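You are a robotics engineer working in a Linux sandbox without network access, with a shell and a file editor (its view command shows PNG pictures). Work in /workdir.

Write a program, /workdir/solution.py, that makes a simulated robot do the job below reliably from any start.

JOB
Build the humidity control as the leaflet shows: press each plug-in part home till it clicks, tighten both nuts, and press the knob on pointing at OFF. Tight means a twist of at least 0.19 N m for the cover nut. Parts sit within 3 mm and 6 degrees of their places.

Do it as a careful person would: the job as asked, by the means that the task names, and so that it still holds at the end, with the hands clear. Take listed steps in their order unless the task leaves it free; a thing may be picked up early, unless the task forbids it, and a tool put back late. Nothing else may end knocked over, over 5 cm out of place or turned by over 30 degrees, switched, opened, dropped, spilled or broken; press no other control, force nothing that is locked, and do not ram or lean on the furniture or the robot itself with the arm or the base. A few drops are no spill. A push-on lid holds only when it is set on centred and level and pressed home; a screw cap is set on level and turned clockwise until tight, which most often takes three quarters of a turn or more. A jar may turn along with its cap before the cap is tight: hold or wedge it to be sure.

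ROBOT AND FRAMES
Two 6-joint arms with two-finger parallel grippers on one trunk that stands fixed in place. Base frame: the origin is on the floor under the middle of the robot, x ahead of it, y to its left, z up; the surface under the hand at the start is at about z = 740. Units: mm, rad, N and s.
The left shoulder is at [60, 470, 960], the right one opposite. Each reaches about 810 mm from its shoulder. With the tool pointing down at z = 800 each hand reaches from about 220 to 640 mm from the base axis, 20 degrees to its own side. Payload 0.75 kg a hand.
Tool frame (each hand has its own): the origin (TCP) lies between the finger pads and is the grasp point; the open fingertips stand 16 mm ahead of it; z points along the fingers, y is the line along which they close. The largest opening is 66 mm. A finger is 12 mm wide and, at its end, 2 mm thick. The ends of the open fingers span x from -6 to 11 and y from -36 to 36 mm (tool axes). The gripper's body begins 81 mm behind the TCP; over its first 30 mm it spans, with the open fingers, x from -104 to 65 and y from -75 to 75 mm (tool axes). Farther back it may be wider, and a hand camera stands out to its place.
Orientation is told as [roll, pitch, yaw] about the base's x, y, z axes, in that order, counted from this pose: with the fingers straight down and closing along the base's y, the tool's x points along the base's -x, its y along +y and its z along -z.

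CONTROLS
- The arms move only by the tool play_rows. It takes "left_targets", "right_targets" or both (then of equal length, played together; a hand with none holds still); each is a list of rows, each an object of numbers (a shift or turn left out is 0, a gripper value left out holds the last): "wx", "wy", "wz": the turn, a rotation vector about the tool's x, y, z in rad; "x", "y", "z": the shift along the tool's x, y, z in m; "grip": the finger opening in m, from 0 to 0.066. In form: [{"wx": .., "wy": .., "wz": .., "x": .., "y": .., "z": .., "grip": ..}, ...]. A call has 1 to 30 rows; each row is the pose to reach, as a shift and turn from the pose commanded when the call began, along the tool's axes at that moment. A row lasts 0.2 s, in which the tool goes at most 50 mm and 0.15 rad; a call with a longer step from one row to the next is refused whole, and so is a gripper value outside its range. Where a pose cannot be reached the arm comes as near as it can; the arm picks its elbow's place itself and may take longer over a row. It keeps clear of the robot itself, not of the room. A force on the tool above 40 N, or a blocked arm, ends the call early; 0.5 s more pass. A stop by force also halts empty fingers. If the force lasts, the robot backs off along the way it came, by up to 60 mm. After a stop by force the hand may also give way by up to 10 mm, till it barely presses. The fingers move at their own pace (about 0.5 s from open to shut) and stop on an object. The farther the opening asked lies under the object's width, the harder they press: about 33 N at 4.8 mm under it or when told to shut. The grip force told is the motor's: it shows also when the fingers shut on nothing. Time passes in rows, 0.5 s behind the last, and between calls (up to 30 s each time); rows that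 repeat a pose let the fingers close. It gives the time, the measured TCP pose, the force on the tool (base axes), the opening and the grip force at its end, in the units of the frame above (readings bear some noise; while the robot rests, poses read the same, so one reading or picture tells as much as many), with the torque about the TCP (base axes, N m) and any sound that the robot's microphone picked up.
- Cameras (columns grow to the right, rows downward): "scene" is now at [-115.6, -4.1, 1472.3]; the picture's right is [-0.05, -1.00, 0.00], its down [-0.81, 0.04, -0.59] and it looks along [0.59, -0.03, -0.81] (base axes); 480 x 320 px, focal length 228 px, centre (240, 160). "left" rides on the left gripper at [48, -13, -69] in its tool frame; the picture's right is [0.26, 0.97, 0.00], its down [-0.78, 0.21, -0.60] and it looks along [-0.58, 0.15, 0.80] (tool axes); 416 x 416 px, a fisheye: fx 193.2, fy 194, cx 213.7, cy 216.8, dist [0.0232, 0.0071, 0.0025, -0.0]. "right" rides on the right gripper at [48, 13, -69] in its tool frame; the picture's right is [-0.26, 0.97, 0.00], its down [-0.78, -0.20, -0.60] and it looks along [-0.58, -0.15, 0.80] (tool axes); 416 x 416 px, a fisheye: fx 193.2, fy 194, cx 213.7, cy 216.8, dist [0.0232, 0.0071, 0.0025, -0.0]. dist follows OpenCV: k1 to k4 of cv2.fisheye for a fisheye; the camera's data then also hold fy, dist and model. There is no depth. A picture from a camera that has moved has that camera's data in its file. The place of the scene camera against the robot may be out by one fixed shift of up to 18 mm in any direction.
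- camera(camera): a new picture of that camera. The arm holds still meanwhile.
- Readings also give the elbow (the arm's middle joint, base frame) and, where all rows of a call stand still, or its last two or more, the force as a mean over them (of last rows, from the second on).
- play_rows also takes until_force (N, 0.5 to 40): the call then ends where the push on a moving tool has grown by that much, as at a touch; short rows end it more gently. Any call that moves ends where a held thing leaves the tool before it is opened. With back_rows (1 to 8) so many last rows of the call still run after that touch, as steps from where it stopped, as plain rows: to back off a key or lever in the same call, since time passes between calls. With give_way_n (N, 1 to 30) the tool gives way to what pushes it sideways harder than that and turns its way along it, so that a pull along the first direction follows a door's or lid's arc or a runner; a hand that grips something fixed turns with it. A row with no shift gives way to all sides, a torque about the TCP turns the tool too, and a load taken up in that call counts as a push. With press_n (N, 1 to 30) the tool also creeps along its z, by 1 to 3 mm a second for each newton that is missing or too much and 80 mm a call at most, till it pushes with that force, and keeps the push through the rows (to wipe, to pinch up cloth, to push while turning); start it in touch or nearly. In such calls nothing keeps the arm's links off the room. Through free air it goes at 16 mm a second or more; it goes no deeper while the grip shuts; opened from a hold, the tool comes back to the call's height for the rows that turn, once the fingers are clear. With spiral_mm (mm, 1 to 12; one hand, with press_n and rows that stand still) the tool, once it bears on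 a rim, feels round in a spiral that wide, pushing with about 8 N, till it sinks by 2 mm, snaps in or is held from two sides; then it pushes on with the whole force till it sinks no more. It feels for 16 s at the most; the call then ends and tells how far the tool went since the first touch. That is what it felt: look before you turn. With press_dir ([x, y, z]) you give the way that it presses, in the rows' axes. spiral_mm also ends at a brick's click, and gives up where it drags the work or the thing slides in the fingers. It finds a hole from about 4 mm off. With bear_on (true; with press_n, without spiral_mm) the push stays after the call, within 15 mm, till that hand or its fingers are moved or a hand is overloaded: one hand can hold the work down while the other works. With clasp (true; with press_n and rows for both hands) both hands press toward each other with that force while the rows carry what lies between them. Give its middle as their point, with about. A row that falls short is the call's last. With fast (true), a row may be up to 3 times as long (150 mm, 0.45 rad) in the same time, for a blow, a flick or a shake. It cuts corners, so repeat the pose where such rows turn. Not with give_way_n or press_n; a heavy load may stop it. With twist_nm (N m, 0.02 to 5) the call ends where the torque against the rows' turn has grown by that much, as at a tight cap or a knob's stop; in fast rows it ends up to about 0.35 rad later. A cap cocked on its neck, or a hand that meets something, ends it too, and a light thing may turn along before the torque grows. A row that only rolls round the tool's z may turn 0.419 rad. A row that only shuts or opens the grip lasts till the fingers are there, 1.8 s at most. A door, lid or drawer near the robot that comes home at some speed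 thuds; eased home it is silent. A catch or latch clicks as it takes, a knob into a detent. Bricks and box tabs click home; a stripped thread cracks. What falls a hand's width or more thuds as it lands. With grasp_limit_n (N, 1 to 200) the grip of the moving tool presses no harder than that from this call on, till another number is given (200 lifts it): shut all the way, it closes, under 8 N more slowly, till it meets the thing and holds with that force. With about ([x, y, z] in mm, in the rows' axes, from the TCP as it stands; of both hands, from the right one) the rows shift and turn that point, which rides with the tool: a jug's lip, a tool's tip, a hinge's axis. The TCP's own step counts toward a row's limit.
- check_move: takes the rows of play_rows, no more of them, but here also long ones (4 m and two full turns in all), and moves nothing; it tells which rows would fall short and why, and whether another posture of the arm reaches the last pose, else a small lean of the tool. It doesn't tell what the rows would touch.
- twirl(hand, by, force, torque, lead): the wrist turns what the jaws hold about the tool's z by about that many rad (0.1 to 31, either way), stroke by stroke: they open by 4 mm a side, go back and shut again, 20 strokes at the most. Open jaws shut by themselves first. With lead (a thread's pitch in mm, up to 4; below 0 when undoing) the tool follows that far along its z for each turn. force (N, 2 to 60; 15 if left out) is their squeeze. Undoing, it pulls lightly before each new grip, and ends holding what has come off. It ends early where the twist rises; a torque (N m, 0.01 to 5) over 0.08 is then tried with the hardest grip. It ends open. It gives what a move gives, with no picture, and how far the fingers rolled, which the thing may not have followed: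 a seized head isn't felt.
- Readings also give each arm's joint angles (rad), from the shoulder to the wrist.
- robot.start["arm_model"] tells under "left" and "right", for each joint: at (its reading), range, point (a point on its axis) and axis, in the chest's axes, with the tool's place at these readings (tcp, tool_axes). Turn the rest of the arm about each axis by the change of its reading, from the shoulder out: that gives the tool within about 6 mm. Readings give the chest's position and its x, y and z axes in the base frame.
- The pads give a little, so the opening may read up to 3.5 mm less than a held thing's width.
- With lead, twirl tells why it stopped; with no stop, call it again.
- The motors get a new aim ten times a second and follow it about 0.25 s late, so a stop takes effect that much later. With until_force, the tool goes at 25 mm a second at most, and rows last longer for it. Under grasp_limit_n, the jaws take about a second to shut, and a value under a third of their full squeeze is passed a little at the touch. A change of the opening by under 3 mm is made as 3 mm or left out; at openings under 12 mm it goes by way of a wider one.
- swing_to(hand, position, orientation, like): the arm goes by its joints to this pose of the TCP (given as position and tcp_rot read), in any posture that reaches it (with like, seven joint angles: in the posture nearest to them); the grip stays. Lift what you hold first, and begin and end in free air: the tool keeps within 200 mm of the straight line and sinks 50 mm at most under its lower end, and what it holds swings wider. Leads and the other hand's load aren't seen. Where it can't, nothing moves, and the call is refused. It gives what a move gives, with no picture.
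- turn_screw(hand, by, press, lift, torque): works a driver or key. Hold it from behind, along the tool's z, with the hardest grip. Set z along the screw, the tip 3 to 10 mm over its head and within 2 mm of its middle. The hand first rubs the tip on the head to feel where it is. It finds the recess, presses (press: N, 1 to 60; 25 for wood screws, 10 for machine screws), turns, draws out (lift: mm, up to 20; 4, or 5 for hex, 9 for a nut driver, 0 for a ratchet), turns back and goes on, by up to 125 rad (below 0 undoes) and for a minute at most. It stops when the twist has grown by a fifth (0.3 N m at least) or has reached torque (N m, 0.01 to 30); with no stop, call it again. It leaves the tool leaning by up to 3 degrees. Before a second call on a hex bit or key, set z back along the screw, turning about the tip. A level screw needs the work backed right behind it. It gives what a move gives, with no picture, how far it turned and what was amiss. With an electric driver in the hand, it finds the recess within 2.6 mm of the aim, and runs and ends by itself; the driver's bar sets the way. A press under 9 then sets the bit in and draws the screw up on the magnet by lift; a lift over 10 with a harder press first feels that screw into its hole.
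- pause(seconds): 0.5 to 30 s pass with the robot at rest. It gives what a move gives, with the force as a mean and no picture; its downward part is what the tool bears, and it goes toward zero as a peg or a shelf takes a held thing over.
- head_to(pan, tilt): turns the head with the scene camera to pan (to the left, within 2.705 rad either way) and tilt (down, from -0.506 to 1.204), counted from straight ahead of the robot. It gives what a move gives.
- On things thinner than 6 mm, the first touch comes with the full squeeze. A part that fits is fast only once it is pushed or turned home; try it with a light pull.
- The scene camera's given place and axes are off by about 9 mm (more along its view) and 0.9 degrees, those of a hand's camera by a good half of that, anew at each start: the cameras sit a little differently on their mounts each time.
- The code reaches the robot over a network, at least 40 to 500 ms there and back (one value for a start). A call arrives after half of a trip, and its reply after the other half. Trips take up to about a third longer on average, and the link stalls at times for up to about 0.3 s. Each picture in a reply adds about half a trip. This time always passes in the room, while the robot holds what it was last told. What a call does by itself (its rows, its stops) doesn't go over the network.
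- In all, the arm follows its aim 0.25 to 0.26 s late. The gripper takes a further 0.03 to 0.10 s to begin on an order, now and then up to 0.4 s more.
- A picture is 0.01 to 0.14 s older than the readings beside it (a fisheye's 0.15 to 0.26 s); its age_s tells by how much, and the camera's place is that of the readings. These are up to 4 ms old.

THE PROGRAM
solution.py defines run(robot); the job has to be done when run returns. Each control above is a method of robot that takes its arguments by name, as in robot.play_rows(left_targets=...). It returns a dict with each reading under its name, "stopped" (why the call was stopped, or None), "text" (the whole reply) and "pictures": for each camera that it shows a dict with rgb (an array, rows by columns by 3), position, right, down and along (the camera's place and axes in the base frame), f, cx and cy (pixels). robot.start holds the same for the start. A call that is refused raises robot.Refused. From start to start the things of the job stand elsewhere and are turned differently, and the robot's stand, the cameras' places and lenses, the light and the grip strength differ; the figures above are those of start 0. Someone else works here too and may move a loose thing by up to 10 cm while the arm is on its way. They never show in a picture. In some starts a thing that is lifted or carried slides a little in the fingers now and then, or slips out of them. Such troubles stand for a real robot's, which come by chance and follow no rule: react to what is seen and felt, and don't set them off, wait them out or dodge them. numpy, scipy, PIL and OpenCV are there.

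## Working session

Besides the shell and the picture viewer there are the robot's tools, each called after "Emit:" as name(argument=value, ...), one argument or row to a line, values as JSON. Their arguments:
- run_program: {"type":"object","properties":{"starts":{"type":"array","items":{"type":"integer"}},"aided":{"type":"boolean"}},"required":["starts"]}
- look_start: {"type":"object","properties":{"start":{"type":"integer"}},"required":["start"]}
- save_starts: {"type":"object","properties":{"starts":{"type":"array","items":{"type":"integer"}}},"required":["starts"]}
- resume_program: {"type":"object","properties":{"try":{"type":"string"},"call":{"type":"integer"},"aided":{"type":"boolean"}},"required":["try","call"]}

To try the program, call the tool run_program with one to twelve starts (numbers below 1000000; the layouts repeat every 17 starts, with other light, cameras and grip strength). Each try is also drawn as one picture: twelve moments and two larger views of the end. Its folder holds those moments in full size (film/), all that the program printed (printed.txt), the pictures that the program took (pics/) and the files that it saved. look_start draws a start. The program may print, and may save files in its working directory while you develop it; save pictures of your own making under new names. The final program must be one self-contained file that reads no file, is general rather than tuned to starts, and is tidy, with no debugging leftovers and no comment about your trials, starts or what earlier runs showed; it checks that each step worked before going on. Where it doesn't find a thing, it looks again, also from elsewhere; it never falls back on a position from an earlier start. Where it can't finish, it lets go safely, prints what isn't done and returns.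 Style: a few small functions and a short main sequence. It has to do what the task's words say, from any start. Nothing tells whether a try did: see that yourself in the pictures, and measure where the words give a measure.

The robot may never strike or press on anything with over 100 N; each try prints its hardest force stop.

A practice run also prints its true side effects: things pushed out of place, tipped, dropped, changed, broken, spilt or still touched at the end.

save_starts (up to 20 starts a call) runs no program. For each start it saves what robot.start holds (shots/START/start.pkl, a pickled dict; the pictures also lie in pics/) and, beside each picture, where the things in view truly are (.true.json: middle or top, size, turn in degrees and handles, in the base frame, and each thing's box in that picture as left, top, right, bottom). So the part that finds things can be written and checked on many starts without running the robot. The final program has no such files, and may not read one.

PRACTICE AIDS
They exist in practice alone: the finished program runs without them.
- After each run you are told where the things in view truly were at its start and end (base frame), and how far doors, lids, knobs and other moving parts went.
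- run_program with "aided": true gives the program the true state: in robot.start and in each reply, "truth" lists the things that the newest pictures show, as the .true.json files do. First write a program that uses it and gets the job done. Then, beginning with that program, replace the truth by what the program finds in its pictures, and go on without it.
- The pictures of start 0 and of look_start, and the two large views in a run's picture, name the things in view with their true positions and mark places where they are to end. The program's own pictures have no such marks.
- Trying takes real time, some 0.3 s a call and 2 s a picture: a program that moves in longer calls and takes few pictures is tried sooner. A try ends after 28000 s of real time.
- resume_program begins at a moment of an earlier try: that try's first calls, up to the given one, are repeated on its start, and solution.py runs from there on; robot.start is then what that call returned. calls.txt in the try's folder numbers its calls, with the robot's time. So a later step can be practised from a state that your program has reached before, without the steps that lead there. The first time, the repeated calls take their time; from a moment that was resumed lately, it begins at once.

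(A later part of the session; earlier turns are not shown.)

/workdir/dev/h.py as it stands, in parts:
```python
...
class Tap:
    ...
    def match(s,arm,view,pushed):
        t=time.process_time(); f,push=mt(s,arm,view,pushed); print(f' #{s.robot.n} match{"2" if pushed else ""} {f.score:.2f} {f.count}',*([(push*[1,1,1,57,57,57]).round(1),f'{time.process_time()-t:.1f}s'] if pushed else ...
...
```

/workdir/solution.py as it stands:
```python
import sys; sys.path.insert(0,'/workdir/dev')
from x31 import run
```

Emit:
run_program(
  starts=[701,704,708,713,681,688],
  aided=true,
)

```text
start 701: the program ran to its end; ended at 1509 s after 1169 calls; force stops 0; side effects: none; picture: runs/060_start701/film.png
truly, at the start (base frame, mm): circuit board middle [540.0, 195.0, 796.0], turned -90.0 degrees; control cover middle [540.0, -315.0, 783.0], turned -90.0 degrees; plug-in relay middle [378.0, 304.0, 763.0], turned 33.0 degrees; plug-in relay middle [645.0, 213.0, 757.0], turned -7.0 degrees; purple fuse middle [436.0, 68.0, 756.0], turned 12.0 degrees; red fuse middle [444.0, 170.0, 756.0], turned -133.0 degrees; humidity sensor middle [404.0, 30.0, 759.0], turned -79.0 degrees; green terminal plug middle [340.0, -203.0, 758.0], turned 173.0 degrees; orange terminal plug middle [327.0, -92.0, 758.0], turned -95.0 degrees; blue terminal plug middle [314.0, -320.0, 758.0], turned 18.0 degrees; grey terminal plug middle [333.0, -155.0, 758.0], turned 123.0 degrees; cover nut middle [430.0, -418.0, 758.0], turned 25.0 degrees; cover nut middle [313.0, -416.0, 758.0], turned -122.0 degrees; control knob middle [375.0, -60.0, 762.0], turned -20.0 degrees; control kit board middle [470.0, -60.0, 750.0], turned -90.0 degrees; control case middle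 [515.0, -60.0, 787.0], turned -90.0 degrees
truly, at the end (base frame, mm): circuit board middle [514.0, -61.0, 800.0], turned -90.0 degrees; control cover middle [515.0, -61.0, 791.0], turned -90.0 degrees; cover nut middle [515.0, 25.0, 817.0], turned -73.0 degrees; control knob middle [514.0, -61.0, 834.0], turned -92.0 degrees

start 704: the program ran to its end; ended at 2548 s after 1518 calls; force stops 0; side effects: none; picture: runs/060_start704/film.png
truly, at the start (base frame, mm): circuit board middle [590.0, 295.0, 796.0], turned -90.0 degrees; control cover middle [620.0, -240.0, 783.0], turned 86.0 degrees; plug-in relay middle [370.0, 448.0, 757.0], turned 80.0 degrees; plug-in relay middle [496.0, 368.0, 763.0], turned -71.0 degrees; purple fuse middle [416.0, 157.0, 756.0], turned 99.0 degrees; red fuse middle [522.0, 441.0, 744.0], turned 157.0 degrees; humidity sensor middle [455.0, 86.0, 759.0], turned 158.0 degrees; green terminal plug middle [372.0, -176.0, 758.0], turned -66.0 degrees; orange terminal plug middle [352.0, -25.0, 754.0], turned 54.0 degrees; blue terminal plug middle [393.0, -231.0, 758.0], turned 107.0 degrees; grey terminal plug middle [374.0, -93.0, 758.0], turned -102.0 degrees; cover nut middle [470.0, -250.0, 758.0], turned 91.0 degrees; cover nut middle [355.0, -358.0, 747.0], turned -90.0 degrees; control knob middle [446.0, 20.0, 762.0], turned -85.0 degrees; control kit board middle [520.0, 40.0, 750.0], turned -90.0 degrees; control case middle [565.0, 40.0, 787.0], turned -90.0 degrees
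truly, at the end (base frame, mm): control cover middle [565.0, 41.0, 791.0], turned -90.0 degrees; cover nut middle [565.0, -45.0, 817.0], turned 116.0 degrees; cover nut middle [565.0, 127.0, 817.0], turned -50.0 degrees; control knob middle [565.0, 41.0, 834.0], turned -90.0 degrees

start 708: the program ran to its end; ended at 2417 s after 1760 calls; force stops 0; side effects: none; picture: runs/060_start708/film.png
truly, at the start (base frame, mm): circuit board middle [590.0, 245.0, 796.0], turned -90.0 degrees; control cover middle [590.0, -265.0, 783.0], turned -90.0 degrees; plug-in relay middle [461.0, 198.0, 763.0], turned 10.0 degrees; plug-in relay middle [376.0, 146.0, 763.0], turned -90.0 degrees; purple fuse middle [475.0, 138.0, 756.0], turned 67.0 degrees; red fuse middle [494.0, 292.0, 756.0], turned 96.0 degrees; humidity sensor middle [448.0, 40.0, 759.0], turned -128.0 degrees; green terminal plug middle [361.0, -229.0, 758.0], turned 138.0 degrees; orange terminal plug middle [375.0, -100.0, 758.0], turned 46.0 degrees; blue terminal plug middle [338.0, -311.0, 753.0], turned -81.0 degrees; grey terminal plug middle [451.0, -124.0, 758.0], turned -95.0 degrees; cover nut middle [478.0, -346.0, 758.0], turned 116.0 degrees; cover nut middle [420.0, -353.0, 758.0], turned 165.0 degrees; control knob middle [446.0, -3.0, 762.0], turned -24.0 degrees; control kit board middle [520.0, -10.0, 750.0], turned -90.0 degrees; control case middle [565.0, -10.0, 787.0], turned -90.0 degrees
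truly, at the end (base frame, mm): control cover middle [566.0, -10.0, 791.0], turned -90.0 degrees; cover nut middle [566.0, -96.0, 817.0], turned 114.0 degrees; cover nut middle [566.0, 76.0, 817.0], turned 161.0 degrees; control knob middle [567.0, -10.0, 834.0], turned -91.0 degrees

start 713: the program ran to its end; ended at 1966 s after 1275 calls; force stops 0; side effects: none; picture: runs/060_start713/film.png
truly, at the start (base frame, mm): circuit board middle [540.0, 195.0, 796.0], turned -90.0 degrees; control cover middle [566.0, -323.0, 783.0], turned 86.0 degrees; plug-in relay middle [332.0, 187.0, 763.0], turned 33.0 degrees; plug-in relay middle [381.0, 296.0, 763.0], turned 3.0 degrees; purple fuse middle [428.0, -60.0, 756.0], turned -59.0 degrees; red fuse middle [437.0, 273.0, 756.0], turned 157.0 degrees; humidity sensor middle [403.0, 65.0, 759.0], turned -81.0 degrees; green terminal plug middle [318.0, -285.0, 758.0], turned -13.0 degrees; orange terminal plug middle [326.0, -128.0, 758.0], turned 66.0 degrees; blue terminal plug middle [400.0, -309.0, 758.0], turned -97.0 degrees; grey terminal plug middle [335.0, -241.0, 758.0], turned -91.0 degrees; cover nut middle [439.0, -453.0, 747.0], turned 100.0 degrees; cover nut middle [297.0, -385.0, 749.0], turned 0.0 degrees; control knob middle [375.0, -60.0, 762.0], turned -20.0 degrees; control kit board middle [470.0, -60.0, 750.0], turned -90.0 degrees; control case middle [515.0, -60.0, 787.0], turned -90.0 degrees
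truly, at the end (base frame, mm): circuit board middle [515.0, -61.0, 800.0], turned -90.0 degrees; control cover middle [515.0, -61.0, 791.0], turned -90.0 degrees; cover nut middle [515.0, -147.0, 817.0], turned 27.0 degrees; cover nut middle [515.0, 25.0, 817.0], turned -159.0 degrees; control knob middle [515.0, -61.0, 834.0], turned -87.0 degrees

start 681: the program ran to its end; ended at 1961 s after 1298 calls; force stops 0; side effects: none; picture: runs/060_start681/film.png
truly, at the start (base frame, mm): circuit board middle [540.0, 245.0, 796.0], turned -90.0 degrees; control cover middle [560.0, -345.0, 782.0], turned 4.0 degrees; plug-in relay middle [333.0, 289.0, 763.0], turned 163.0 degrees; plug-in relay middle [448.0, 144.0, 763.0], turned -54.0 degrees; purple fuse middle [355.0, 101.0, 756.0], turned 122.0 degrees; red fuse middle [348.0, -87.0, 756.0], turned -67.0 degrees; humidity sensor middle [411.0, 52.0, 759.0], turned -135.0 degrees; green terminal plug middle [337.0, -196.0, 758.0], turned -154.0 degrees; orange terminal plug middle [300.0, -7.0, 753.0], turned 49.0 degrees; blue terminal plug middle [331.0, -279.0, 758.0], turned 139.0 degrees; grey terminal plug middle [404.0, -83.0, 758.0], turned -112.0 degrees; cover nut middle [415.0, -335.0, 758.0], turned -90.0 degrees; cover nut middle [362.0, -379.0, 758.0], turned 21.0 degrees; control knob middle [375.0, -10.0, 762.0], turned -20.0 degrees; control kit board middle [470.0, -10.0, 750.0], turned -90.0 degrees; control case middle [515.0, -10.0, 787.0], turned -90.0 degrees
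truly, at the end (base frame, mm): circuit board middle [514.0, -11.0, 800.0], turned -90.0 degrees; control cover middle [514.0, -11.0, 791.0], turned -90.0 degrees; cover nut middle [514.0, -97.0, 817.0], turned -33.0 degrees; cover nut middle [514.0, 75.0, 817.0], turned 82.0 degrees; control knob middle [514.0, -11.0, 834.0], turned -89.0 degrees

start 688: the program ran to its end; ended at 2053 s after 1476 calls; force stops 0; side effects: none; picture: runs/060_start688/film.png
truly, at the start (base frame, mm): circuit board middle [540.0, 195.0, 796.0], turned -90.0 degrees; control cover middle [526.0, -391.0, 783.0], turned 94.0 degrees; plug-in relay middle [413.0, 163.0, 763.0], turned -70.0 degrees; plug-in relay middle [331.0, 53.0, 763.0], turned 56.0 degrees; purple fuse middle [375.0, 85.0, 764.0], turned -90.0 degrees; red fuse middle [642.0, 200.0, 750.0], turned 24.0 degrees; humidity sensor middle [411.0, 41.0, 759.0], turned 115.0 degrees; green terminal plug middle [321.0, -239.0, 758.0], turned -80.0 degrees; orange terminal plug middle [399.0, -156.0, 758.0], turned -101.0 degrees; blue terminal plug middle [313.0, -330.0, 758.0], turned 33.0 degrees; grey terminal plug middle [375.0, -200.0, 765.0], turned -90.0 degrees; cover nut middle [415.0, -385.0, 758.0], turned -90.0 degrees; cover nut middle [304.0, -451.0, 752.0], turned 116.0 degrees; control knob middle [398.0, -55.0, 762.0], turned -54.0 degrees; control kit board middle [470.0, -60.0, 750.0], turned -90.0 degrees; control case middle [515.0, -60.0, 787.0], turned -90.0 degrees
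truly, at the end (base frame, mm): control cover middle [516.0, -60.0, 791.0], turned -90.0 degrees; cover nut middle [516.0, 26.0, 817.0], turned 142.0 degrees; control knob middle [515.0, -60.0, 834.0], turned -93.0 degrees
```

```bash
cd /workdir && cp bak/solution_058.py solution.py; for s in 701 704 713; do echo "=== $s"; grep -E "^NUT|^PROBE|CK tight|CK cover" runs/060_start$s/log.txt | awk '/^NUT/{buf[n++]=$0; next} {if(n){for(i=(n>4?n-4:0);i<n;i++)print buf[i]; n=0} print}' | cut -c1-100; done
```

```text
=== 701
TIME 917 CK cover call 579
NUT (157.0, 817.0) -> (67.0, 817.0) hand 91 fast False
NUT (68.0, 817.0) -> (-22.0, 817.0) hand 90 fast False
NUT (-21.0, 817.0) -> (-59.0, 817.0) hand 36 fast True
NUT (-59.0, 817.0) -> (-66.0, 817.0) hand 43 slow True
CK tight_left call 801
PROBE left as (-66.0, 817.0)
PROBE open (-66.0, 817.0) -0.01
PROBE shut (-66.0, 817.0) -0.03 22.2
PROBE aim 0.75 hand 0.0 nut (-66.0, 817.0) Mz 0.19 op 22.2
PROBE aim 1.50 hand 0.2 nut (-67.0, 817.0) Mz 0.3 op 22.2
PROBE aim 2.25 hand 0.6 nut (-67.0, 817.0) Mz 0.32 op 22.3
PROBE aim 3.00 hand 1.1 nut (-67.0, 817.0) Mz 0.41 op 22.3
PROBE aim 3.75 hand 2.0 nut (-67.0, 817.0) Mz 0.41 op 22.3
PROBE aim 4.50 hand 2.5 nut (-67.0, 817.0) Mz 0.39 op 22.3
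PROBE aim 5.25 hand 3.3 nut (-68.0, 817.0) Mz 0.47 op 22.3
PROBE aim 6.00 hand 3.9 nut (-68.0, 817.0) Mz 0.38 op 22.3
PROBE aim 6.75 hand 4.3 nut (-68.0, 817.0) Mz 0.47 op 22.3
PROBE aim 7.50 hand 5.3 nut (-69.0, 817.0) Mz 0.47 op 22.4
PROBE aim 8.25 hand 5.8 nut (-69.0, 817.0) Mz 0.47 op 22.4
PROBE aim 9.00 hand 6.6 nut (-70.0, 817.0) Mz 0.52 op 22.4
PROBE aim 9.75 hand 7.6 nut (-70.0, 817.0) Mz 0.58 op 22.6
PROBE aim 10.50 hand 8.0 nut (-70.0, 817.0) Mz 0.52 op 22.6
PROBE aim 11.25 hand 9.0 nut (-71.0, 817.0) Mz 0.51 op 22.6
PROBE aim 12.00 hand 9.5 nut (-71.0, 817.0) Mz 0.48 op 22.6
PROBE aim 12.75 hand 10.2 nut (-71.0, 817.0) Mz 0.37 op 22.6
PROBE aim 13.50 hand 11.3 nut (-72.0, 817.0) Mz 0.51 op 22.7
PROBE aim 14.25 hand 12.1 nut (-72.0, 817.0) Mz 0.47 op 22.8
PROBE aim 15.00 hand 12.7 nut (-73.0, 817.0) Mz 0.43 op 22.8
PROBE aim 15.75 hand 13.4 nut (-73.0, 817.0) Mz 0.44 op 22.9
PROBE aim 16.50 hand 14.1 nut (-73.0, 817.0) Mz 0.43 op 22.9
PROBE aim 17.25 hand 15.2 nut (-73.0, 817.0) Mz 0.45 op 23.0
PROBE aim 18.00 hand 15.9 nut (-74.0, 817.0) Mz 0.41 op 23.2
NUT (-52.0, 818.0) -> (39.0, 817.0) hand -90 fast False
NUT (39.0, 817.0) -> (129.0, 817.0) hand -91 fast False
NUT (129.0, 817.0) -> (49.0, 817.0) hand 77 fast True
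NUT (49.0, 817.0) -> (42.0, 817.0) hand 2 slow True
CK tight_right call 995
PROBE left as (42.0, 817.0)
PROBE open (42.0, 817.0) 0.04
PROBE shut (42.0, 817.0) 0.05 0.0
PROBE aim 0.75 hand 0.4 nut (42.0, 817.0) Mz 0.03 op 0.0
PROBE aim 1.50 hand 1.4 nut (42.0, 817.0) Mz -0.04 op 0.0
PROBE aim 2.25 hand 1.6 nut (42.0, 817.0) Mz 0.03 op 0.0
PROBE aim 3.00 hand 2.7 nut (42.0, 817.0) Mz 0.03 op 0.0
PROBE aim 3.75 hand 3.6 nut (42.0, 817.0) Mz -0.04 op 0.0
PROBE aim 4.50 hand 4.2 nut (42.0, 817.0) Mz 0.02 op 0.0
PROBE aim 5.25 hand 5.0 nut (42.0, 817.0) Mz 0.02 op 0.0
PROBE aim 6.00 hand 5.9 nut (42.0, 817.0) Mz 0.02 op 0.0
PROBE aim 6.75 hand 6.8 nut (42.0, 817.0) Mz -0.01 op 0.0
PROBE aim 7.50 hand 7.1 nut (42.0, 817.0) Mz 0.04 op 0.0
PROBE aim 8.25 hand 7.9 nut (42.0, 817.0) Mz 0.04 op 0.0
PROBE aim 9.00 hand 8.6 nut (42.0, 817.0) Mz 0.03 op 0.0
PROBE aim 9.75 hand 9.4 nut (42.0, 817.0) Mz 0.02 op 0.0
PROBE aim 10.50 hand 10.3 nut (42.0, 817.0) Mz 0.0 op 0.0
PROBE aim 11.25 hand 10.9 nut (42.0, 817.0) Mz 0.04 op 0.0
PROBE aim 12.00 hand 11.7 nut (42.0, 817.0) Mz 0.05 op 0.0
PROBE aim 12.75 hand 12.6 nut (42.0, 817.0) Mz 0.0 op 0.0
PROBE aim 13.50 hand 13.2 nut (42.0, 817.0) Mz 0.01 op 0.0
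PROBE aim 14.25 hand 13.9 nut (42.0, 817.0) Mz 0.02 op 0.0
PROBE aim 15.00 hand 14.8 nut (42.0, 817.0) Mz 0.04 op 0.0
PROBE aim 15.75 hand 15.6 nut (42.0, 817.0) Mz 0.07 op 0.0
PROBE aim 16.50 hand 16.4 nut (42.0, 817.0) Mz 0.05 op 0.0
PROBE aim 17.25 hand 16.9 nut (42.0, 817.0) Mz 0.04 op 0.0
PROBE aim 18.00 hand 18.0 nut (42.0, 817.0) Mz 0.0 op 0.0
PROBE aim 18.75 hand 18.5 nut (42.0, 817.0) Mz 0.01 op 0.0
PROBE aim 19.50 hand 19.2 nut (42.0, 817.0) Mz 0.02 op 0.0
PROBE aim 20.25 hand 20.0 nut (42.0, 817.0) Mz 0.03 op 0.0
PROBE aim 21.00 hand 20.6 nut (42.0, 817.0) Mz 0.03 op 0.0
PROBE aim 21.75 hand 21.6 nut (42.0, 817.0) Mz -0.06 op 0.0
PROBE aim 22.50 hand 22.3 nut (42.0, 817.0) Mz 0.01 op 0.0
PROBE aim 23.25 hand 23.0 nut (42.0, 817.0) Mz 0.09 op 0.0
PROBE aim 24.00 hand 23.9 nut (42.0, 817.0) Mz -0.01 op 0.0
PROBE aim 24.75 hand 24.2 nut (42.0, 817.0) Mz 0.03 op 0.0
PROBE aim 25.50 hand 24.8 nut (42.0, 817.0) Mz 0.0 op 0.0
PROBE aim 26.25 hand 25.8 nut (42.0, 817.0) Mz 0.05 op 0.0
PROBE aim 27.00 hand 26.4 nut (42.0, 817.0) Mz 0.02 op 0.0
PROBE aim 27.75 hand 27.4 nut (42.0, 817.0) Mz 0.07 op 0.0
PROBE aim 28.50 hand 28.2 nut (42.0, 817.0) Mz 0.05 op 0.0
PROBE aim 29.25 hand 29.0 nut (42.0, 817.0) Mz 0.06 op 0.0
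PROBE aim 30.00 hand 29.8 nut (42.0, 817.0) Mz 0.07 op 0.0
PROBE aim 30.75 hand 30.5 nut (42.0, 817.0) Mz 0.05 op 0.0
PROBE aim 31.50 hand 31.2 nut (42.0, 817.0) Mz 0.02 op 0.0
PROBE aim 32.25 hand 32.0 nut (42.0, 817.0) Mz 0.0 op 0.0
PROBE aim 33.00 hand 32.8 nut (42.0, 817.0) Mz -0.01 op 0.0
PROBE aim 33.75 hand 33.0 nut (42.0, 817.0) Mz 0.06 op 0.0
PROBE aim 34.50 hand 34.1 nut (42.0, 817.0) Mz 0.08 op 0.0
PROBE aim 35.25 hand 34.8 nut (42.0, 817.0) Mz 0.03 op 0.0
PROBE aim 36.00 hand 35.6 nut (42.0, 817.0) Mz 0.03 op 0.0
PROBE aim 36.75 hand 36.5 nut (42.0, 817.0) Mz 0.01 op 0.0
PROBE aim 37.50 hand 37.4 nut (42.0, 817.0) Mz 0.02 op 0.0
PROBE aim 38.25 hand 37.5 nut (42.0, 817.0) Mz -0.02 op 0.0
PROBE aim 39.00 hand 39.1 nut (42.0, 817.0) Mz -0.02 op 0.0
PROBE aim 39.75 hand 39.2 nut (42.0, 817.0) Mz 0.02 op 0.0
=== 704
TIME 1593 CK cover call 836
NUT (-28.0, 818.0) -> (-164.0, 817.0) hand 127 fast False
NUT (-164.0, 817.0) -> (62.0, 817.0) hand 127 fast False
NUT (62.0, 817.0) -> (-43.0, 817.0) hand 92 fast True
NUT (-43.0, 817.0) -> (-43.0, 817.0) hand 7 slow True
CK tight_left call 1035
PROBE left as (-43.0, 817.0)
PROBE open (-43.0, 817.0) 0.1
PROBE shut (-43.0, 817.0) -0.1 22.2
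PROBE aim 0.75 hand 0.1 nut (-43.0, 817.0) Mz 0.06 op 22.2
PROBE aim 1.50 hand 0.9 nut (-43.0, 817.0) Mz 0.1 op 22.2
PROBE aim 2.25 hand 1.4 nut (-43.0, 817.0) Mz 0.11 op 22.2
PROBE aim 3.00 hand 2.1 nut (-43.0, 817.0) Mz 0.17 op 22.2
PROBE aim 3.75 hand 2.8 nut (-43.0, 817.0) Mz 0.17 op 22.0
PROBE aim 4.50 hand 3.3 nut (-43.0, 817.0) Mz 0.22 op 22.0
PROBE aim 5.25 hand 4.1 nut (-43.0, 817.0) Mz 0.22 op 22.0
PROBE aim 6.00 hand 4.1 nut (-43.0, 817.0) Mz 0.21 op 22.0
PROBE aim 6.75 hand 5.3 nut (-43.0, 817.0) Mz 0.25 op 22.0
PROBE aim 7.50 hand 5.4 nut (-43.0, 817.0) Mz 0.27 op 22.0
PROBE aim 8.25 hand 6.0 nut (-43.0, 817.0) Mz 0.31 op 22.0
PROBE aim 9.00 hand 6.8 nut (-43.0, 817.0) Mz 0.34 op 22.0
PROBE aim 9.75 hand 7.4 nut (-43.0, 817.0) Mz 0.32 op 22.0
PROBE aim 10.50 hand 8.2 nut (-44.0, 817.0) Mz 0.39 op 22.2
PROBE aim 11.25 hand 8.8 nut (-44.0, 817.0) Mz 0.42 op 22.2
PROBE aim 12.00 hand 9.4 nut (-44.0, 817.0) Mz 0.42 op 22.2
PROBE aim 12.75 hand 9.9 nut (-44.0, 817.0) Mz 0.4 op 22.2
PROBE aim 13.50 hand 10.7 nut (-45.0, 817.0) Mz 0.5 op 22.2
PROBE aim 14.25 hand 11.1 nut (-45.0, 817.0) Mz 0.49 op 22.2
PROBE aim 15.00 hand 11.9 nut (-46.0, 817.0) Mz 0.44 op 22.2
PROBE aim 15.75 hand 12.6 nut (-46.0, 817.0) Mz 0.49 op 22.2
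PROBE aim 16.50 hand 13.4 nut (-47.0, 817.0) Mz 0.49 op 22.2
PROBE aim 17.25 hand 14.2 nut (-47.0, 817.0) Mz 0.57 op 22.5
PROBE aim 18.00 hand 15.0 nut (-48.0, 817.0) Mz 0.48 op 22.5
PROBE aim 18.75 hand 16.2 nut (-48.0, 817.0) Mz 0.46 op 22.5
PROBE aim 19.50 hand 16.7 nut (-48.0, 817.0) Mz 0.48 op 22.5
PROBE aim 20.25 hand 18.0 nut (-49.0, 817.0) Mz 0.34 op 22.8
PROBE aim 21.00 hand 18.8 nut (-49.0, 817.0) Mz 0.49 op 22.8
PROBE aim 21.75 hand 19.6 nut (-49.0, 817.0) Mz 0.34 op 22.8
PROBE aim 22.50 hand 19.8 nut (-50.0, 817.0) Mz 0.32 op 22.8
PROBE aim 23.25 hand 20.8 nut (-50.0, 817.0) Mz 0.33 op 23.0
PROBE aim 24.00 hand 21.2 nut (-50.0, 817.0) Mz 0.36 op 23.0
PROBE aim 24.75 hand 21.8 nut (-50.0, 817.0) Mz 0.42 op 23.0
PROBE aim 25.50 hand 22.6 nut (-51.0, 817.0) Mz 0.43 op 23.0
NUT (15.0, 817.0) -> (-74.0, 817.0) hand 91 fast False
NUT (-74.0, 817.0) -> (-165.0, 817.0) hand 91 fast False
NUT (-165.0, 817.0) -> (119.0, 817.0) hand 77 fast True
NUT (119.0, 817.0) -> (119.0, 817.0) hand 1 slow True
CK tight_right call 1348
PROBE left as (119.0, 817.0)
PROBE open (119.0, 817.0) 0.09
PROBE shut (119.0, 817.0) 0.2 23.5
PROBE aim 0.75 hand 0.1 nut (119.0, 817.0) Mz -0.03 op 23.5
PROBE aim 1.50 hand 0.1 nut (119.0, 817.0) Mz 0.31 op 23.5
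PROBE aim 2.25 hand 1.1 nut (119.0, 817.0) Mz 0.45 op 23.5
PROBE aim 3.00 hand 1.4 nut (119.0, 817.0) Mz 0.41 op 23.5
PROBE aim 3.75 hand 2.4 nut (119.0, 817.0) Mz 0.38 op 23.5
PROBE aim 4.50 hand 3.0 nut (118.0, 817.0) Mz 0.34 op 23.5
PROBE aim 5.25 hand 4.1 nut (118.0, 817.0) Mz 0.38 op 23.5
PROBE aim 6.00 hand 4.7 nut (118.0, 817.0) Mz 0.39 op 23.5
PROBE aim 6.75 hand 5.3 nut (118.0, 817.0) Mz 0.38 op 23.5
PROBE aim 7.50 hand 6.4 nut (118.0, 817.0) Mz 0.44 op 23.5
PROBE aim 8.25 hand 7.2 nut (118.0, 817.0) Mz 0.33 op 23.5
PROBE aim 9.00 hand 8.0 nut (117.0, 817.0) Mz 0.33 op 23.5
PROBE aim 9.75 hand 8.7 nut (117.0, 817.0) Mz 0.28 op 23.5
PROBE aim 10.50 hand 9.8 nut (117.0, 817.0) Mz 0.2 op 23.8
PROBE aim 11.25 hand 10.3 nut (117.0, 817.0) Mz 0.35 op 23.8
PROBE aim 12.00 hand 11.0 nut (117.0, 817.0) Mz 0.23 op 23.8
PROBE aim 12.75 hand 11.8 nut (117.0, 817.0) Mz 0.26 op 23.8
PROBE aim 13.50 hand 12.6 nut (117.0, 817.0) Mz 0.29 op 23.8
PROBE aim 14.25 hand 13.3 nut (117.0, 817.0) Mz 0.25 op 23.8
PROBE aim 15.00 hand 14.0 nut (117.0, 817.0) Mz 0.29 op 23.8
PROBE aim 15.75 hand 15.0 nut (117.0, 817.0) Mz 0.21 op 23.5
PROBE aim 16.50 hand 15.7 nut (117.0, 817.0) Mz 0.26 op 23.5
PROBE aim 17.25 hand 17.3 nut (117.0, 817.0) Mz 0.02 op 23.2
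PROBE aim 18.00 hand 18.3 nut (117.0, 817.0) Mz 0.0 op 23.0
PROBE aim 18.75 hand 19.1 nut (117.0, 817.0) Mz 0.08 op 23.0
PROBE aim 19.50 hand 19.7 nut (117.0, 817.0) Mz 0.11 op 22.8
PROBE aim 20.25 hand 20.1 nut (117.0, 817.0) Mz 0.06 op 22.8
PROBE aim 21.00 hand 20.8 nut (117.0, 817.0) Mz 0.09 op 22.8
PROBE aim 21.75 hand 21.6 nut (117.0, 817.0) Mz 0.09 op 22.5
PROBE aim 22.50 hand 22.2 nut (117.0, 817.0) Mz 0.12 op 22.5
PROBE aim 23.25 hand 23.3 nut (117.0, 817.0) Mz 0.07 op 22.5
PROBE aim 24.00 hand 23.8 nut (117.0, 817.0) Mz 0.1 op 22.5
PROBE aim 24.75 hand 24.4 nut (117.0, 817.0) Mz 0.11 op 22.5
PROBE aim 25.50 hand 25.9 nut (117.0, 817.0) Mz -0.03 op 22.2
PROBE aim 26.25 hand 26.0 nut (117.0, 817.0) Mz 0.12 op 22.2
PROBE aim 27.00 hand 26.9 nut (116.0, 817.0) Mz 0.11 op 22.2
PROBE aim 27.75 hand 27.2 nut (116.0, 817.0) Mz 0.16 op 22.2
PROBE aim 28.50 hand 27.8 nut (116.0, 817.0) Mz 0.17 op 22.0
PROBE aim 29.25 hand 29.3 nut (116.0, 817.0) Mz 0.16 op 22.0
PROBE aim 30.00 hand 29.4 nut (116.0, 817.0) Mz 0.19 op 22.0
PROBE aim 30.75 hand 30.2 nut (116.0, 817.0) Mz 0.17 op 22.0
PROBE aim 31.50 hand 30.9 nut (116.0, 817.0) Mz 0.17 op 22.0
PROBE aim 32.25 hand 31.8 nut (116.0, 817.0) Mz 0.2 op 22.0
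PROBE aim 33.00 hand 32.4 nut (116.0, 817.0) Mz 0.2 op 22.0
PROBE aim 33.75 hand 33.0 nut (116.0, 817.0) Mz 0.18 op 22.0
PROBE aim 34.50 hand 33.8 nut (116.0, 817.0) Mz 0.19 op 22.0
PROBE aim 35.25 hand 34.6 nut (116.0, 817.0) Mz 0.18 op 22.0
PROBE aim 36.00 hand 35.2 nut (116.0, 817.0) Mz 0.21 op 22.0
PROBE aim 36.75 hand 36.0 nut (116.0, 817.0) Mz 0.22 op 22.0
PROBE aim 37.50 hand 36.6 nut (116.0, 817.0) Mz 0.21 op 22.0
PROBE aim 38.25 hand 37.5 nut (116.0, 817.0) Mz 0.2 op 22.0
PROBE aim 39.00 hand 38.3 nut (116.0, 817.0) Mz 0.25 op 22.2
PROBE aim 39.75 hand 39.1 nut (116.0, 817.0) Mz 0.18 op 22.2
=== 713
TIME 1253 CK cover call 698
NUT (-176.0, 817.0) -> (50.0, 817.0) hand 126 fast False
NUT (50.0, 817.0) -> (-86.0, 817.0) hand 126 fast False
NUT (-86.0, 817.0) -> (-162.0, 817.0) hand 69 fast True
NUT (-162.0, 817.0) -> (-159.0, 817.0) hand 1 slow True
CK tight_left call 870
PROBE left as (-159.0, 817.0)
PROBE open (-159.0, 817.0) 0.04
PROBE shut (-160.0, 817.0) 0.08 0.0
PROBE aim 0.75 hand 0.4 nut (-160.0, 817.0) Mz 0.1 op 0.0
PROBE aim 1.50 hand 1.5 nut (-160.0, 817.0) Mz 0.1 op 0.0
PROBE aim 2.25 hand 2.5 nut (-160.0, 817.0) Mz 0.14 op 0.0
PROBE aim 3.00 hand 3.2 nut (-160.0, 817.0) Mz 0.1 op 0.0
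PROBE aim 3.75 hand 3.8 nut (-160.0, 817.0) Mz 0.07 op 0.0
PROBE aim 4.50 hand 4.8 nut (-160.0, 817.0) Mz -0.08 op 0.0
PROBE aim 5.25 hand 5.4 nut (-160.0, 817.0) Mz 0.06 op 0.0
PROBE aim 6.00 hand 6.2 nut (-160.0, 817.0) Mz 0.11 op 0.0
PROBE aim 6.75 hand 7.1 nut (-160.0, 817.0) Mz -0.04 op 0.0
PROBE aim 7.50 hand 7.8 nut (-160.0, 817.0) Mz 0.08 op 0.0
PROBE aim 8.25 hand 8.5 nut (-160.0, 817.0) Mz 0.13 op 0.0
PROBE aim 9.00 hand 9.4 nut (-160.0, 817.0) Mz 0.09 op 0.0
PROBE aim 9.75 hand 10.0 nut (-160.0, 817.0) Mz 0.09 op 0.0
PROBE aim 10.50 hand 10.6 nut (-160.0, 817.0) Mz 0.13 op 0.0
PROBE aim 11.25 hand 11.3 nut (-160.0, 817.0) Mz 0.06 op 0.0
PROBE aim 12.00 hand 12.3 nut (-160.0, 817.0) Mz 0.1 op 0.0
PROBE aim 12.75 hand 12.9 nut (-160.0, 817.0) Mz 0.14 op 0.0
PROBE aim 13.50 hand 13.5 nut (-160.0, 817.0) Mz 0.06 op 0.0
PROBE aim 14.25 hand 14.2 nut (-160.0, 817.0) Mz 0.11 op 0.0
PROBE aim 15.00 hand 15.3 nut (-160.0, 817.0) Mz 0.11 op 0.0
PROBE aim 15.75 hand 16.0 nut (-160.0, 817.0) Mz 0.1 op 0.0
PROBE aim 16.50 hand 16.7 nut (-160.0, 817.0) Mz 0.1 op 0.0
PROBE aim 17.25 hand 17.5 nut (-160.0, 817.0) Mz 0.12 op 0.0
PROBE aim 18.00 hand 18.4 nut (-160.0, 817.0) Mz 0.08 op 0.0
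PROBE aim 18.75 hand 19.2 nut (-160.0, 817.0) Mz 0.12 op 0.0
PROBE aim 19.50 hand 19.8 nut (-160.0, 817.0) Mz 0.1 op 0.0
PROBE aim 20.25 hand 20.6 nut (-160.0, 817.0) Mz 0.04 op 0.0
PROBE aim 21.00 hand 21.2 nut (-160.0, 817.0) Mz 0.14 op 0.0
PROBE aim 21.75 hand 22.4 nut (-160.0, 817.0) Mz 0.08 op 0.0
PROBE aim 22.50 hand 22.4 nut (-160.0, 817.0) Mz 0.09 op 0.0
PROBE aim 23.25 hand 23.7 nut (-160.0, 817.0) Mz 0.07 op 0.0
PROBE aim 24.00 hand 24.6 nut (-160.0, 817.0) Mz 0.09 op 0.0
PROBE aim 24.75 hand 25.2 nut (-160.0, 817.0) Mz 0.07 op 0.0
PROBE aim 25.50 hand 26.0 nut (-160.0, 817.0) Mz 0.09 op 0.0
PROBE aim 26.25 hand 26.7 nut (-160.0, 817.0) Mz 0.12 op 0.0
PROBE aim 27.00 hand 27.5 nut (-160.0, 817.0) Mz 0.06 op 0.0
PROBE aim 27.75 hand 28.3 nut (-160.0, 817.0) Mz 0.06 op 0.0
PROBE aim 28.50 hand 29.0 nut (-160.0, 817.0) Mz 0.14 op 0.0
PROBE aim 29.25 hand 29.4 nut (-160.0, 817.0) Mz 0.04 op 0.0
PROBE aim 30.00 hand 30.3 nut (-160.0, 817.0) Mz 0.09 op 0.0
PROBE aim 30.75 hand 31.1 nut (-160.0, 817.0) Mz 0.04 op 0.0
PROBE aim 31.50 hand 31.9 nut (-160.0, 817.0) Mz 0.04 op 0.0
PROBE aim 32.25 hand 32.8 nut (-160.0, 817.0) Mz 0.1 op 0.0
PROBE aim 33.00 hand 33.6 nut (-160.0, 817.0) Mz 0.1 op 0.0
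PROBE aim 33.75 hand 34.2 nut (-160.0, 817.0) Mz 0.07 op 0.0
PROBE aim 34.50 hand 35.0 nut (-160.0, 817.0) Mz 0.06 op 0.0
PROBE aim 35.25 hand 35.7 nut (-160.0, 817.0) Mz 0.09 op 0.0
PROBE aim 36.00 hand 36.5 nut (-160.0, 817.0) Mz 0.08 op 0.0
PROBE aim 36.75 hand 37.1 nut (-160.0, 817.0) Mz 0.08 op 0.0
PROBE aim 37.50 hand 38.0 nut (-160.0, 817.0) Mz 0.08 op 0.0
PROBE aim 38.25 hand 38.8 nut (-160.0, 817.0) Mz 0.06 op 0.0
PROBE aim 39.00 hand 39.5 nut (-160.0, 817.0) Mz 0.05 op 0.0
PROBE aim 39.75 hand 40.3 nut (-160.0, 817.0) Mz 0.08 op 0.0
NUT (-99.0, 818.0) -> (-9.0, 817.0) hand -90 fast False
NUT (-9.0, 817.0) -> (81.0, 817.0) hand -90 fast False
NUT (81.0, 817.0) -> (29.0, 817.0) hand 49 fast True
NUT (29.0, 817.0) -> (27.0, 817.0) hand 5 slow True
CK tight_right call 1101
PROBE left as (27.0, 817.0)
PROBE open (27.0, 817.0) 0.03
PROBE shut (27.0, 817.0) 0.01 0.0
PROBE aim 0.75 hand 0.5 nut (27.0, 817.0) Mz 0.0 op 0.0
PROBE aim 1.50 hand 1.3 nut (27.0, 817.0) Mz 0.04 op 0.0
PROBE aim 2.25 hand 2.1 nut (27.0, 817.0) Mz 0.03 op 0.0
PROBE aim 3.00 hand 2.5 nut (27.0, 817.0) Mz 0.03 op 0.0
PROBE aim 3.75 hand 3.3 nut (27.0, 817.0) Mz 0.02 op 0.0
PROBE aim 4.50 hand 4.1 nut (27.0, 817.0) Mz -0.02 op 0.0
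PROBE aim 5.25 hand 5.0 nut (27.0, 817.0) Mz 0.05 op 0.0
PROBE aim 6.00 hand 5.7 nut (27.0, 817.0) Mz 0.05 op 0.0
PROBE aim 6.75 hand 6.5 nut (27.0, 817.0) Mz 0.01 op 0.0
PROBE aim 7.50 hand 7.3 nut (27.0, 817.0) Mz 0.04 op 0.0
PROBE aim 8.25 hand 8.2 nut (27.0, 817.0) Mz 0.03 op 0.0
PROBE aim 9.00 hand 8.8 nut (27.0, 817.0) Mz 0.0 op 0.0
PROBE aim 9.75 hand 9.6 nut (27.0, 817.0) Mz 0.05 op 0.0
PROBE aim 10.50 hand 10.6 nut (27.0, 817.0) Mz -0.01 op 0.0
PROBE aim 11.25 hand 10.8 nut (27.0, 817.0) Mz 0.02 op 0.0
PROBE aim 12.00 hand 11.6 nut (27.0, 817.0) Mz 0.03 op 0.0
PROBE aim 12.75 hand 12.6 nut (27.0, 817.0) Mz 0.0 op 0.0
PROBE aim 13.50 hand 13.4 nut (27.0, 817.0) Mz 0.02 op 0.0
PROBE aim 14.25 hand 14.3 nut (27.0, 817.0) Mz 0.02 op 0.0
PROBE aim 15.00 hand 14.7 nut (27.0, 817.0) Mz -0.02 op 0.0
PROBE aim 15.75 hand 15.8 nut (27.0, 817.0) Mz 0.04 op 0.0
PROBE aim 16.50 hand 16.2 nut (27.0, 817.0) Mz 0.03 op 0.0
PROBE aim 17.25 hand 17.1 nut (27.0, 817.0) Mz 0.04 op 0.0
PROBE aim 18.00 hand 17.9 nut (27.0, 817.0) Mz 0.03 op 0.0
PROBE aim 18.75 hand 18.6 nut (27.0, 817.0) Mz 0.02 op 0.0
PROBE aim 19.50 hand 19.4 nut (27.0, 817.0) Mz 0.04 op 0.0
PROBE aim 20.25 hand 20.1 nut (27.0, 817.0) Mz 0.04 op 0.0
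PROBE aim 21.00 hand 20.9 nut (27.0, 817.0) Mz 0.04 op 0.0
PROBE aim 21.75 hand 21.5 nut (27.0, 817.0) Mz 0.02 op 0.0
PROBE aim 22.50 hand 22.4 nut (27.0, 817.0) Mz 0.03 op 0.0
PROBE aim 23.25 hand 23.3 nut (27.0, 817.0) Mz -0.03 op 0.0
PROBE aim 24.00 hand 23.7 nut (27.0, 817.0) Mz 0.02 op 0.0
PROBE aim 24.75 hand 24.5 nut (27.0, 817.0) Mz 0.06 op 0.0
PROBE aim 25.50 hand 25.3 nut (27.0, 817.0) Mz 0.05 op 0.0
PROBE aim 26.25 hand 26.0 nut (27.0, 817.0) Mz 0.04 op 0.0
PROBE aim 27.00 hand 26.8 nut (27.0, 817.0) Mz 0.03 op 0.0
PROBE aim 27.75 hand 27.4 nut (27.0, 817.0) Mz 0.0 op 0.0
PROBE aim 28.50 hand 28.4 nut (27.0, 817.0) Mz 0.01 op 0.0
PROBE aim 29.25 hand 28.9 nut (27.0, 817.0) Mz 0.02 op 0.0
PROBE aim 30.00 hand 29.8 nut (27.0, 817.0) Mz 0.07 op 0.0
PROBE aim 30.75 hand 30.6 nut (27.0, 817.0) Mz 0.01 op 0.0
PROBE aim 31.50 hand 31.4 nut (27.0, 817.0) Mz 0.03 op 0.0
PROBE aim 32.25 hand 31.7 nut (27.0, 817.0) Mz 0.02 op 0.0
PROBE aim 33.00 hand 32.8 nut (27.0, 817.0) Mz 0.03 op 0.0
PROBE aim 33.75 hand 33.8 nut (27.0, 817.0) Mz 0.02 op 0.0
PROBE aim 34.50 hand 34.2 nut (27.0, 817.0) Mz 0.02 op 0.0
PROBE aim 35.25 hand 35.1 nut (27.0, 817.0) Mz 0.02 op 0.0
PROBE aim 36.00 hand 35.9 nut (27.0, 817.0) Mz 0.03 op 0.0
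PROBE aim 36.75 hand 36.7 nut (27.0, 817.0) Mz 0.01 op 0.0
PROBE aim 37.50 hand 37.1 nut (27.0, 817.0) Mz -0.03 op 0.0
PROBE aim 38.25 hand 37.9 nut (27.0, 817.0) Mz 0.03 op 0.0
PROBE aim 39.00 hand 38.9 nut (27.0, 817.0) Mz 0.03 op 0.0
PROBE aim 39.75 hand 39.4 nut (27.0, 817.0) Mz 0.02 op 0.0
```

```bash
cd /workdir && cat > dev/pr.py <<'E'
import sys,re
for f in sys.argv[1:]:
    print('==',f); nut=[]; rows=[]
    def flush():
        if not rows: return
        y0=rows[0][0]; out={}
        for y,m,op in rows: out.setdefault(int((y0-y+180)%360-180),[]).append(m)
        print('   op',rows[0][2],'| max Mz at each nut advance:',{k:max(v) for k,v in out.items()}); rows.clear()
    for l in open(f):
        if l.startswith('NUT'): flush(); nut.append(l.strip())
        elif 'CK tight' in l: print(*['  '+x for x in nut[-3:]],l.strip(),sep='\n'); nut=[]
        elif l.startswith('PROBE shut'):
            m=re.match(r'PROBE shut \((\S+), \S+\) (\S+) (\S+)',l)
            if m: rows.append((float(m[1]),float(m[2]),float(m[3])))
        elif l.startswith('PROBE aim'):
            m=re.search(r'nut \((\S+), \S+\) Mz (\S+) op (\S+)',l)
            if m: rows.append((float(m[1]),float(m[2]),float(m[3])))
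        elif l.startswith('PROBE left'): flush(); print('  ',l.strip())
    flush()
E
python3 dev/pr.py runs/060_*/log.txt; grep -hi crack runs/060_*/log.txt | head; grep -n "def confirm" -A22 solution.py
```

```text
== runs/060_start681/log.txt
  NUT (-34.0, 817.0) -> (-169.0, 817.0) hand 126 fast False
  NUT (-168.0, 817.0) -> (85.0, 817.0) hand 105 fast True
  NUT (85.0, 817.0) -> (81.0, 817.0) hand 8 slow True
CK tight_left call 778
   PROBE left as (81.0, 817.0)
   op 0.0 | max Mz at each nut advance: {0: 0.09}
  NUT (-65.0, 817.0) -> (130.0, 817.0) hand 163 fast False
  NUT (130.0, 817.0) -> (-17.0, 817.0) hand 161 fast True
  NUT (-17.0, 817.0) -> (-27.0, 817.0) hand 33 slow True
CK tight_right call 1063
   PROBE left as (-27.0, 817.0)
   op 23.2 | max Mz at each nut advance: {0: 0.44, 1: 0.45, 2: 0.43, 3: 0.43, 4: 0.4, 5: 0.37, 6: 0.33}
== runs/060_start688/log.txt
  NUT (-68.0, 817.0) -> (-157.0, 817.0) hand 90 fast False
  NUT (-157.0, 817.0) -> (164.0, 817.0) hand 37 fast True
  NUT (164.0, 817.0) -> (154.0, 817.0) hand 48 slow True
CK tight_left call 991
   PROBE left as (154.0, 817.0)
   op 22.0 | max Mz at each nut advance: {0: 0.3, 1: 0.34, 2: 0.42, 3: 0.38, 4: 0.35, 5: 0.29}
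  NUT (149.0, 817.0) -> (149.0, 817.0) hand 11 fast True
  NUT (149.0, 817.0) -> (149.0, 817.0) hand 10 slow True
CK tight_left call 1099
   PROBE left as (149.0, 817.0)
   op 22.9 | max Mz at each nut advance: {0: 0.35, 1: 0.5, 2: 0.48, 3: 0.54, 4: 0.59, 5: 0.58, 6: 0.51, 7: 0.49, 8: 0.47}
  NUT (173.0, 817.0) -> (-96.0, 817.0) hand -91 fast False
  NUT (-96.0, 817.0) -> (-150.0, 817.0) hand 50 fast True
  NUT (-150.0, 817.0) -> (-153.0, 817.0) hand 8 slow True
CK tight_right call 1310
   PROBE left as (-153.0, 817.0)
   op 0.0 | max Mz at each nut advance: {0: 0.1}
== runs/060_start701/log.txt
  NUT (68.0, 817.0) -> (-22.0, 817.0) hand 90 fast False
  NUT (-21.0, 817.0) -> (-59.0, 817.0) hand 36 fast True
  NUT (-59.0, 817.0) -> (-66.0, 817.0) hand 43 slow True
CK tight_left call 801
   PROBE left as (-66.0, 817.0)
   op 22.2 | max Mz at each nut advance: {0: 0.19, 1: 0.41, 2: 0.47, 3: 0.47, 4: 0.58, 5: 0.51, 6: 0.51, 7: 0.45, 8: 0.41}
  NUT (39.0, 817.0) -> (129.0, 817.0) hand -91 fast False
  NUT (129.0, 817.0) -> (49.0, 817.0) hand 77 fast True
  NUT (49.0, 817.0) -> (42.0, 817.0) hand 2 slow True
CK tight_right call 995
   PROBE left as (42.0, 817.0)
   op 0.0 | max Mz at each nut advance: {0: 0.09}
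== runs/060_start704/log.txt
  NUT (-164.0, 817.0) -> (62.0, 817.0) hand 127 fast False
  NUT (62.0, 817.0) -> (-43.0, 817.0) hand 92 fast True
  NUT (-43.0, 817.0) -> (-43.0, 817.0) hand 7 slow True
CK tight_left call 1035
   PROBE left as (-43.0, 817.0)
   op 22.2 | max Mz at each nut advance: {0: 0.34, 1: 0.42, 2: 0.5, 3: 0.49, 4: 0.57, 5: 0.48, 6: 0.49, 7: 0.42, 8: 0.43}
  NUT (-74.0, 817.0) -> (-165.0, 817.0) hand 91 fast False
  NUT (-165.0, 817.0) -> (119.0, 817.0) hand 77 fast True
  NUT (119.0, 817.0) -> (119.0, 817.0) hand 1 slow True
CK tight_right call 1348
   PROBE left as (119.0, 817.0)
   op 23.5 | max Mz at each nut advance: {0: 0.45, 1: 0.44, 2: 0.35, 3: 0.25}
== runs/060_start708/log.txt
  NUT (-17.0, 817.0) -> (-106.0, 817.0) hand 90 fast False
  NUT (-106.0, 817.0) -> (177.0, 817.0) hand 76 fast True
  NUT (177.0, 817.0) -> (177.0, 817.0) hand 1 slow True
CK tight_left call 1242
   PROBE left as (177.0, 817.0)
   op 22.2 | max Mz at each nut advance: {0: 0.28, 1: 0.37}
  NUT (176.0, 817.0) -> (169.0, 817.0) hand 38 fast True
  NUT (169.0, 817.0) -> (168.0, 817.0) hand 2 slow True
CK tight_left call 1308
   PROBE left as (168.0, 817.0)
   op 22.6 | max Mz at each nut advance: {0: 0.31, 1: 0.41, 2: 0.39, 3: 0.39, 4: 0.45, 5: 0.42, 6: 0.41, 7: 0.54, 8: 0.34}
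  NUT (-2.0, 817.0) -> (-137.0, 817.0) hand 127 fast False
  NUT (-137.0, 817.0) -> (114.0, 817.0) hand 125 fast True
  NUT (114.0, 817.0) -> (114.0, 817.0) hand 11 slow True
CK tight_right call 1591
   PROBE left as (114.0, 817.0)
   op 0.0 | max Mz at each nut advance: {0: 0.1}
== runs/060_start713/log.txt
  NUT (50.0, 817.0) -> (-86.0, 817.0) hand 126 fast False
  NUT (-86.0, 817.0) -> (-162.0, 817.0) hand 69 fast True
  NUT (-162.0, 817.0) -> (-159.0, 817.0) hand 1 slow True
CK tight_left call 870
   PROBE left as (-159.0, 817.0)
   op 0.0 | max Mz at each nut advance: {0: 0.14}
  NUT (-9.0, 817.0) -> (81.0, 817.0) hand -90 fast False
  NUT (81.0, 817.0) -> (29.0, 817.0) hand 49 fast True
  NUT (29.0, 817.0) -> (27.0, 817.0) hand 5 slow True
CK tight_right call 1101
   PROBE left as (27.0, 817.0)
   op 0.0 | max Mz at each nut advance: {0: 0.07}
1423:    def confirm(self, part, view):
1424-        """Sharpen a part's pose from a close view, which may also show that it lies the other way round."""
1425-        prior = np.linalg.inv(np.linalg.inv(part.information) + np.linalg.inv(spread((2, 2, 0.2), (0.3, 0.3, 3))))
1426-        other = None
1427-        if part.small and not part.fitted and part is not self.knob:
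1428-            other = Fit([view], [(part.shape, part.flipped(part.pose))], self.things(part), prior, 12, part.centre, 1.5)
1429-        score = self.refit(part, [view], prior, 12)
1430-        if other and other.score > max(score + 0.06, 0.55):
1431-            part.pose = other.pose
1432-        elif score < 0.45:
1433-            part.fitted = False
1434-            raise Setback(f"the {part.name} is not where it was")
1435-
1436-    def fit_hold(self, arm, view, hold, mm, degrees):
1437-        prior = in_frame(arm.tool[:3, :3], spread((mm, 0.5, mm), (1, degrees, 1)))
1438-        group = [(arm.load.shape, arm.tool @ hold)]
1439-        return Fit([view], group, self.things(), prior, 4 * degrees, apply(arm.tool, PINCH), 2)
1440-
1441-    def check_hold(self, arm):
1442-        """Look how the hand holds its load, which may have slid or swung in the fingers."""
1443-        part, before = arm.load, arm.hold
1444-        if arm.opening < (arm.width - 2.5 if part.small else 3):
1445-            arm.load, part.pose = None, arm.tool @ arm.hold
```

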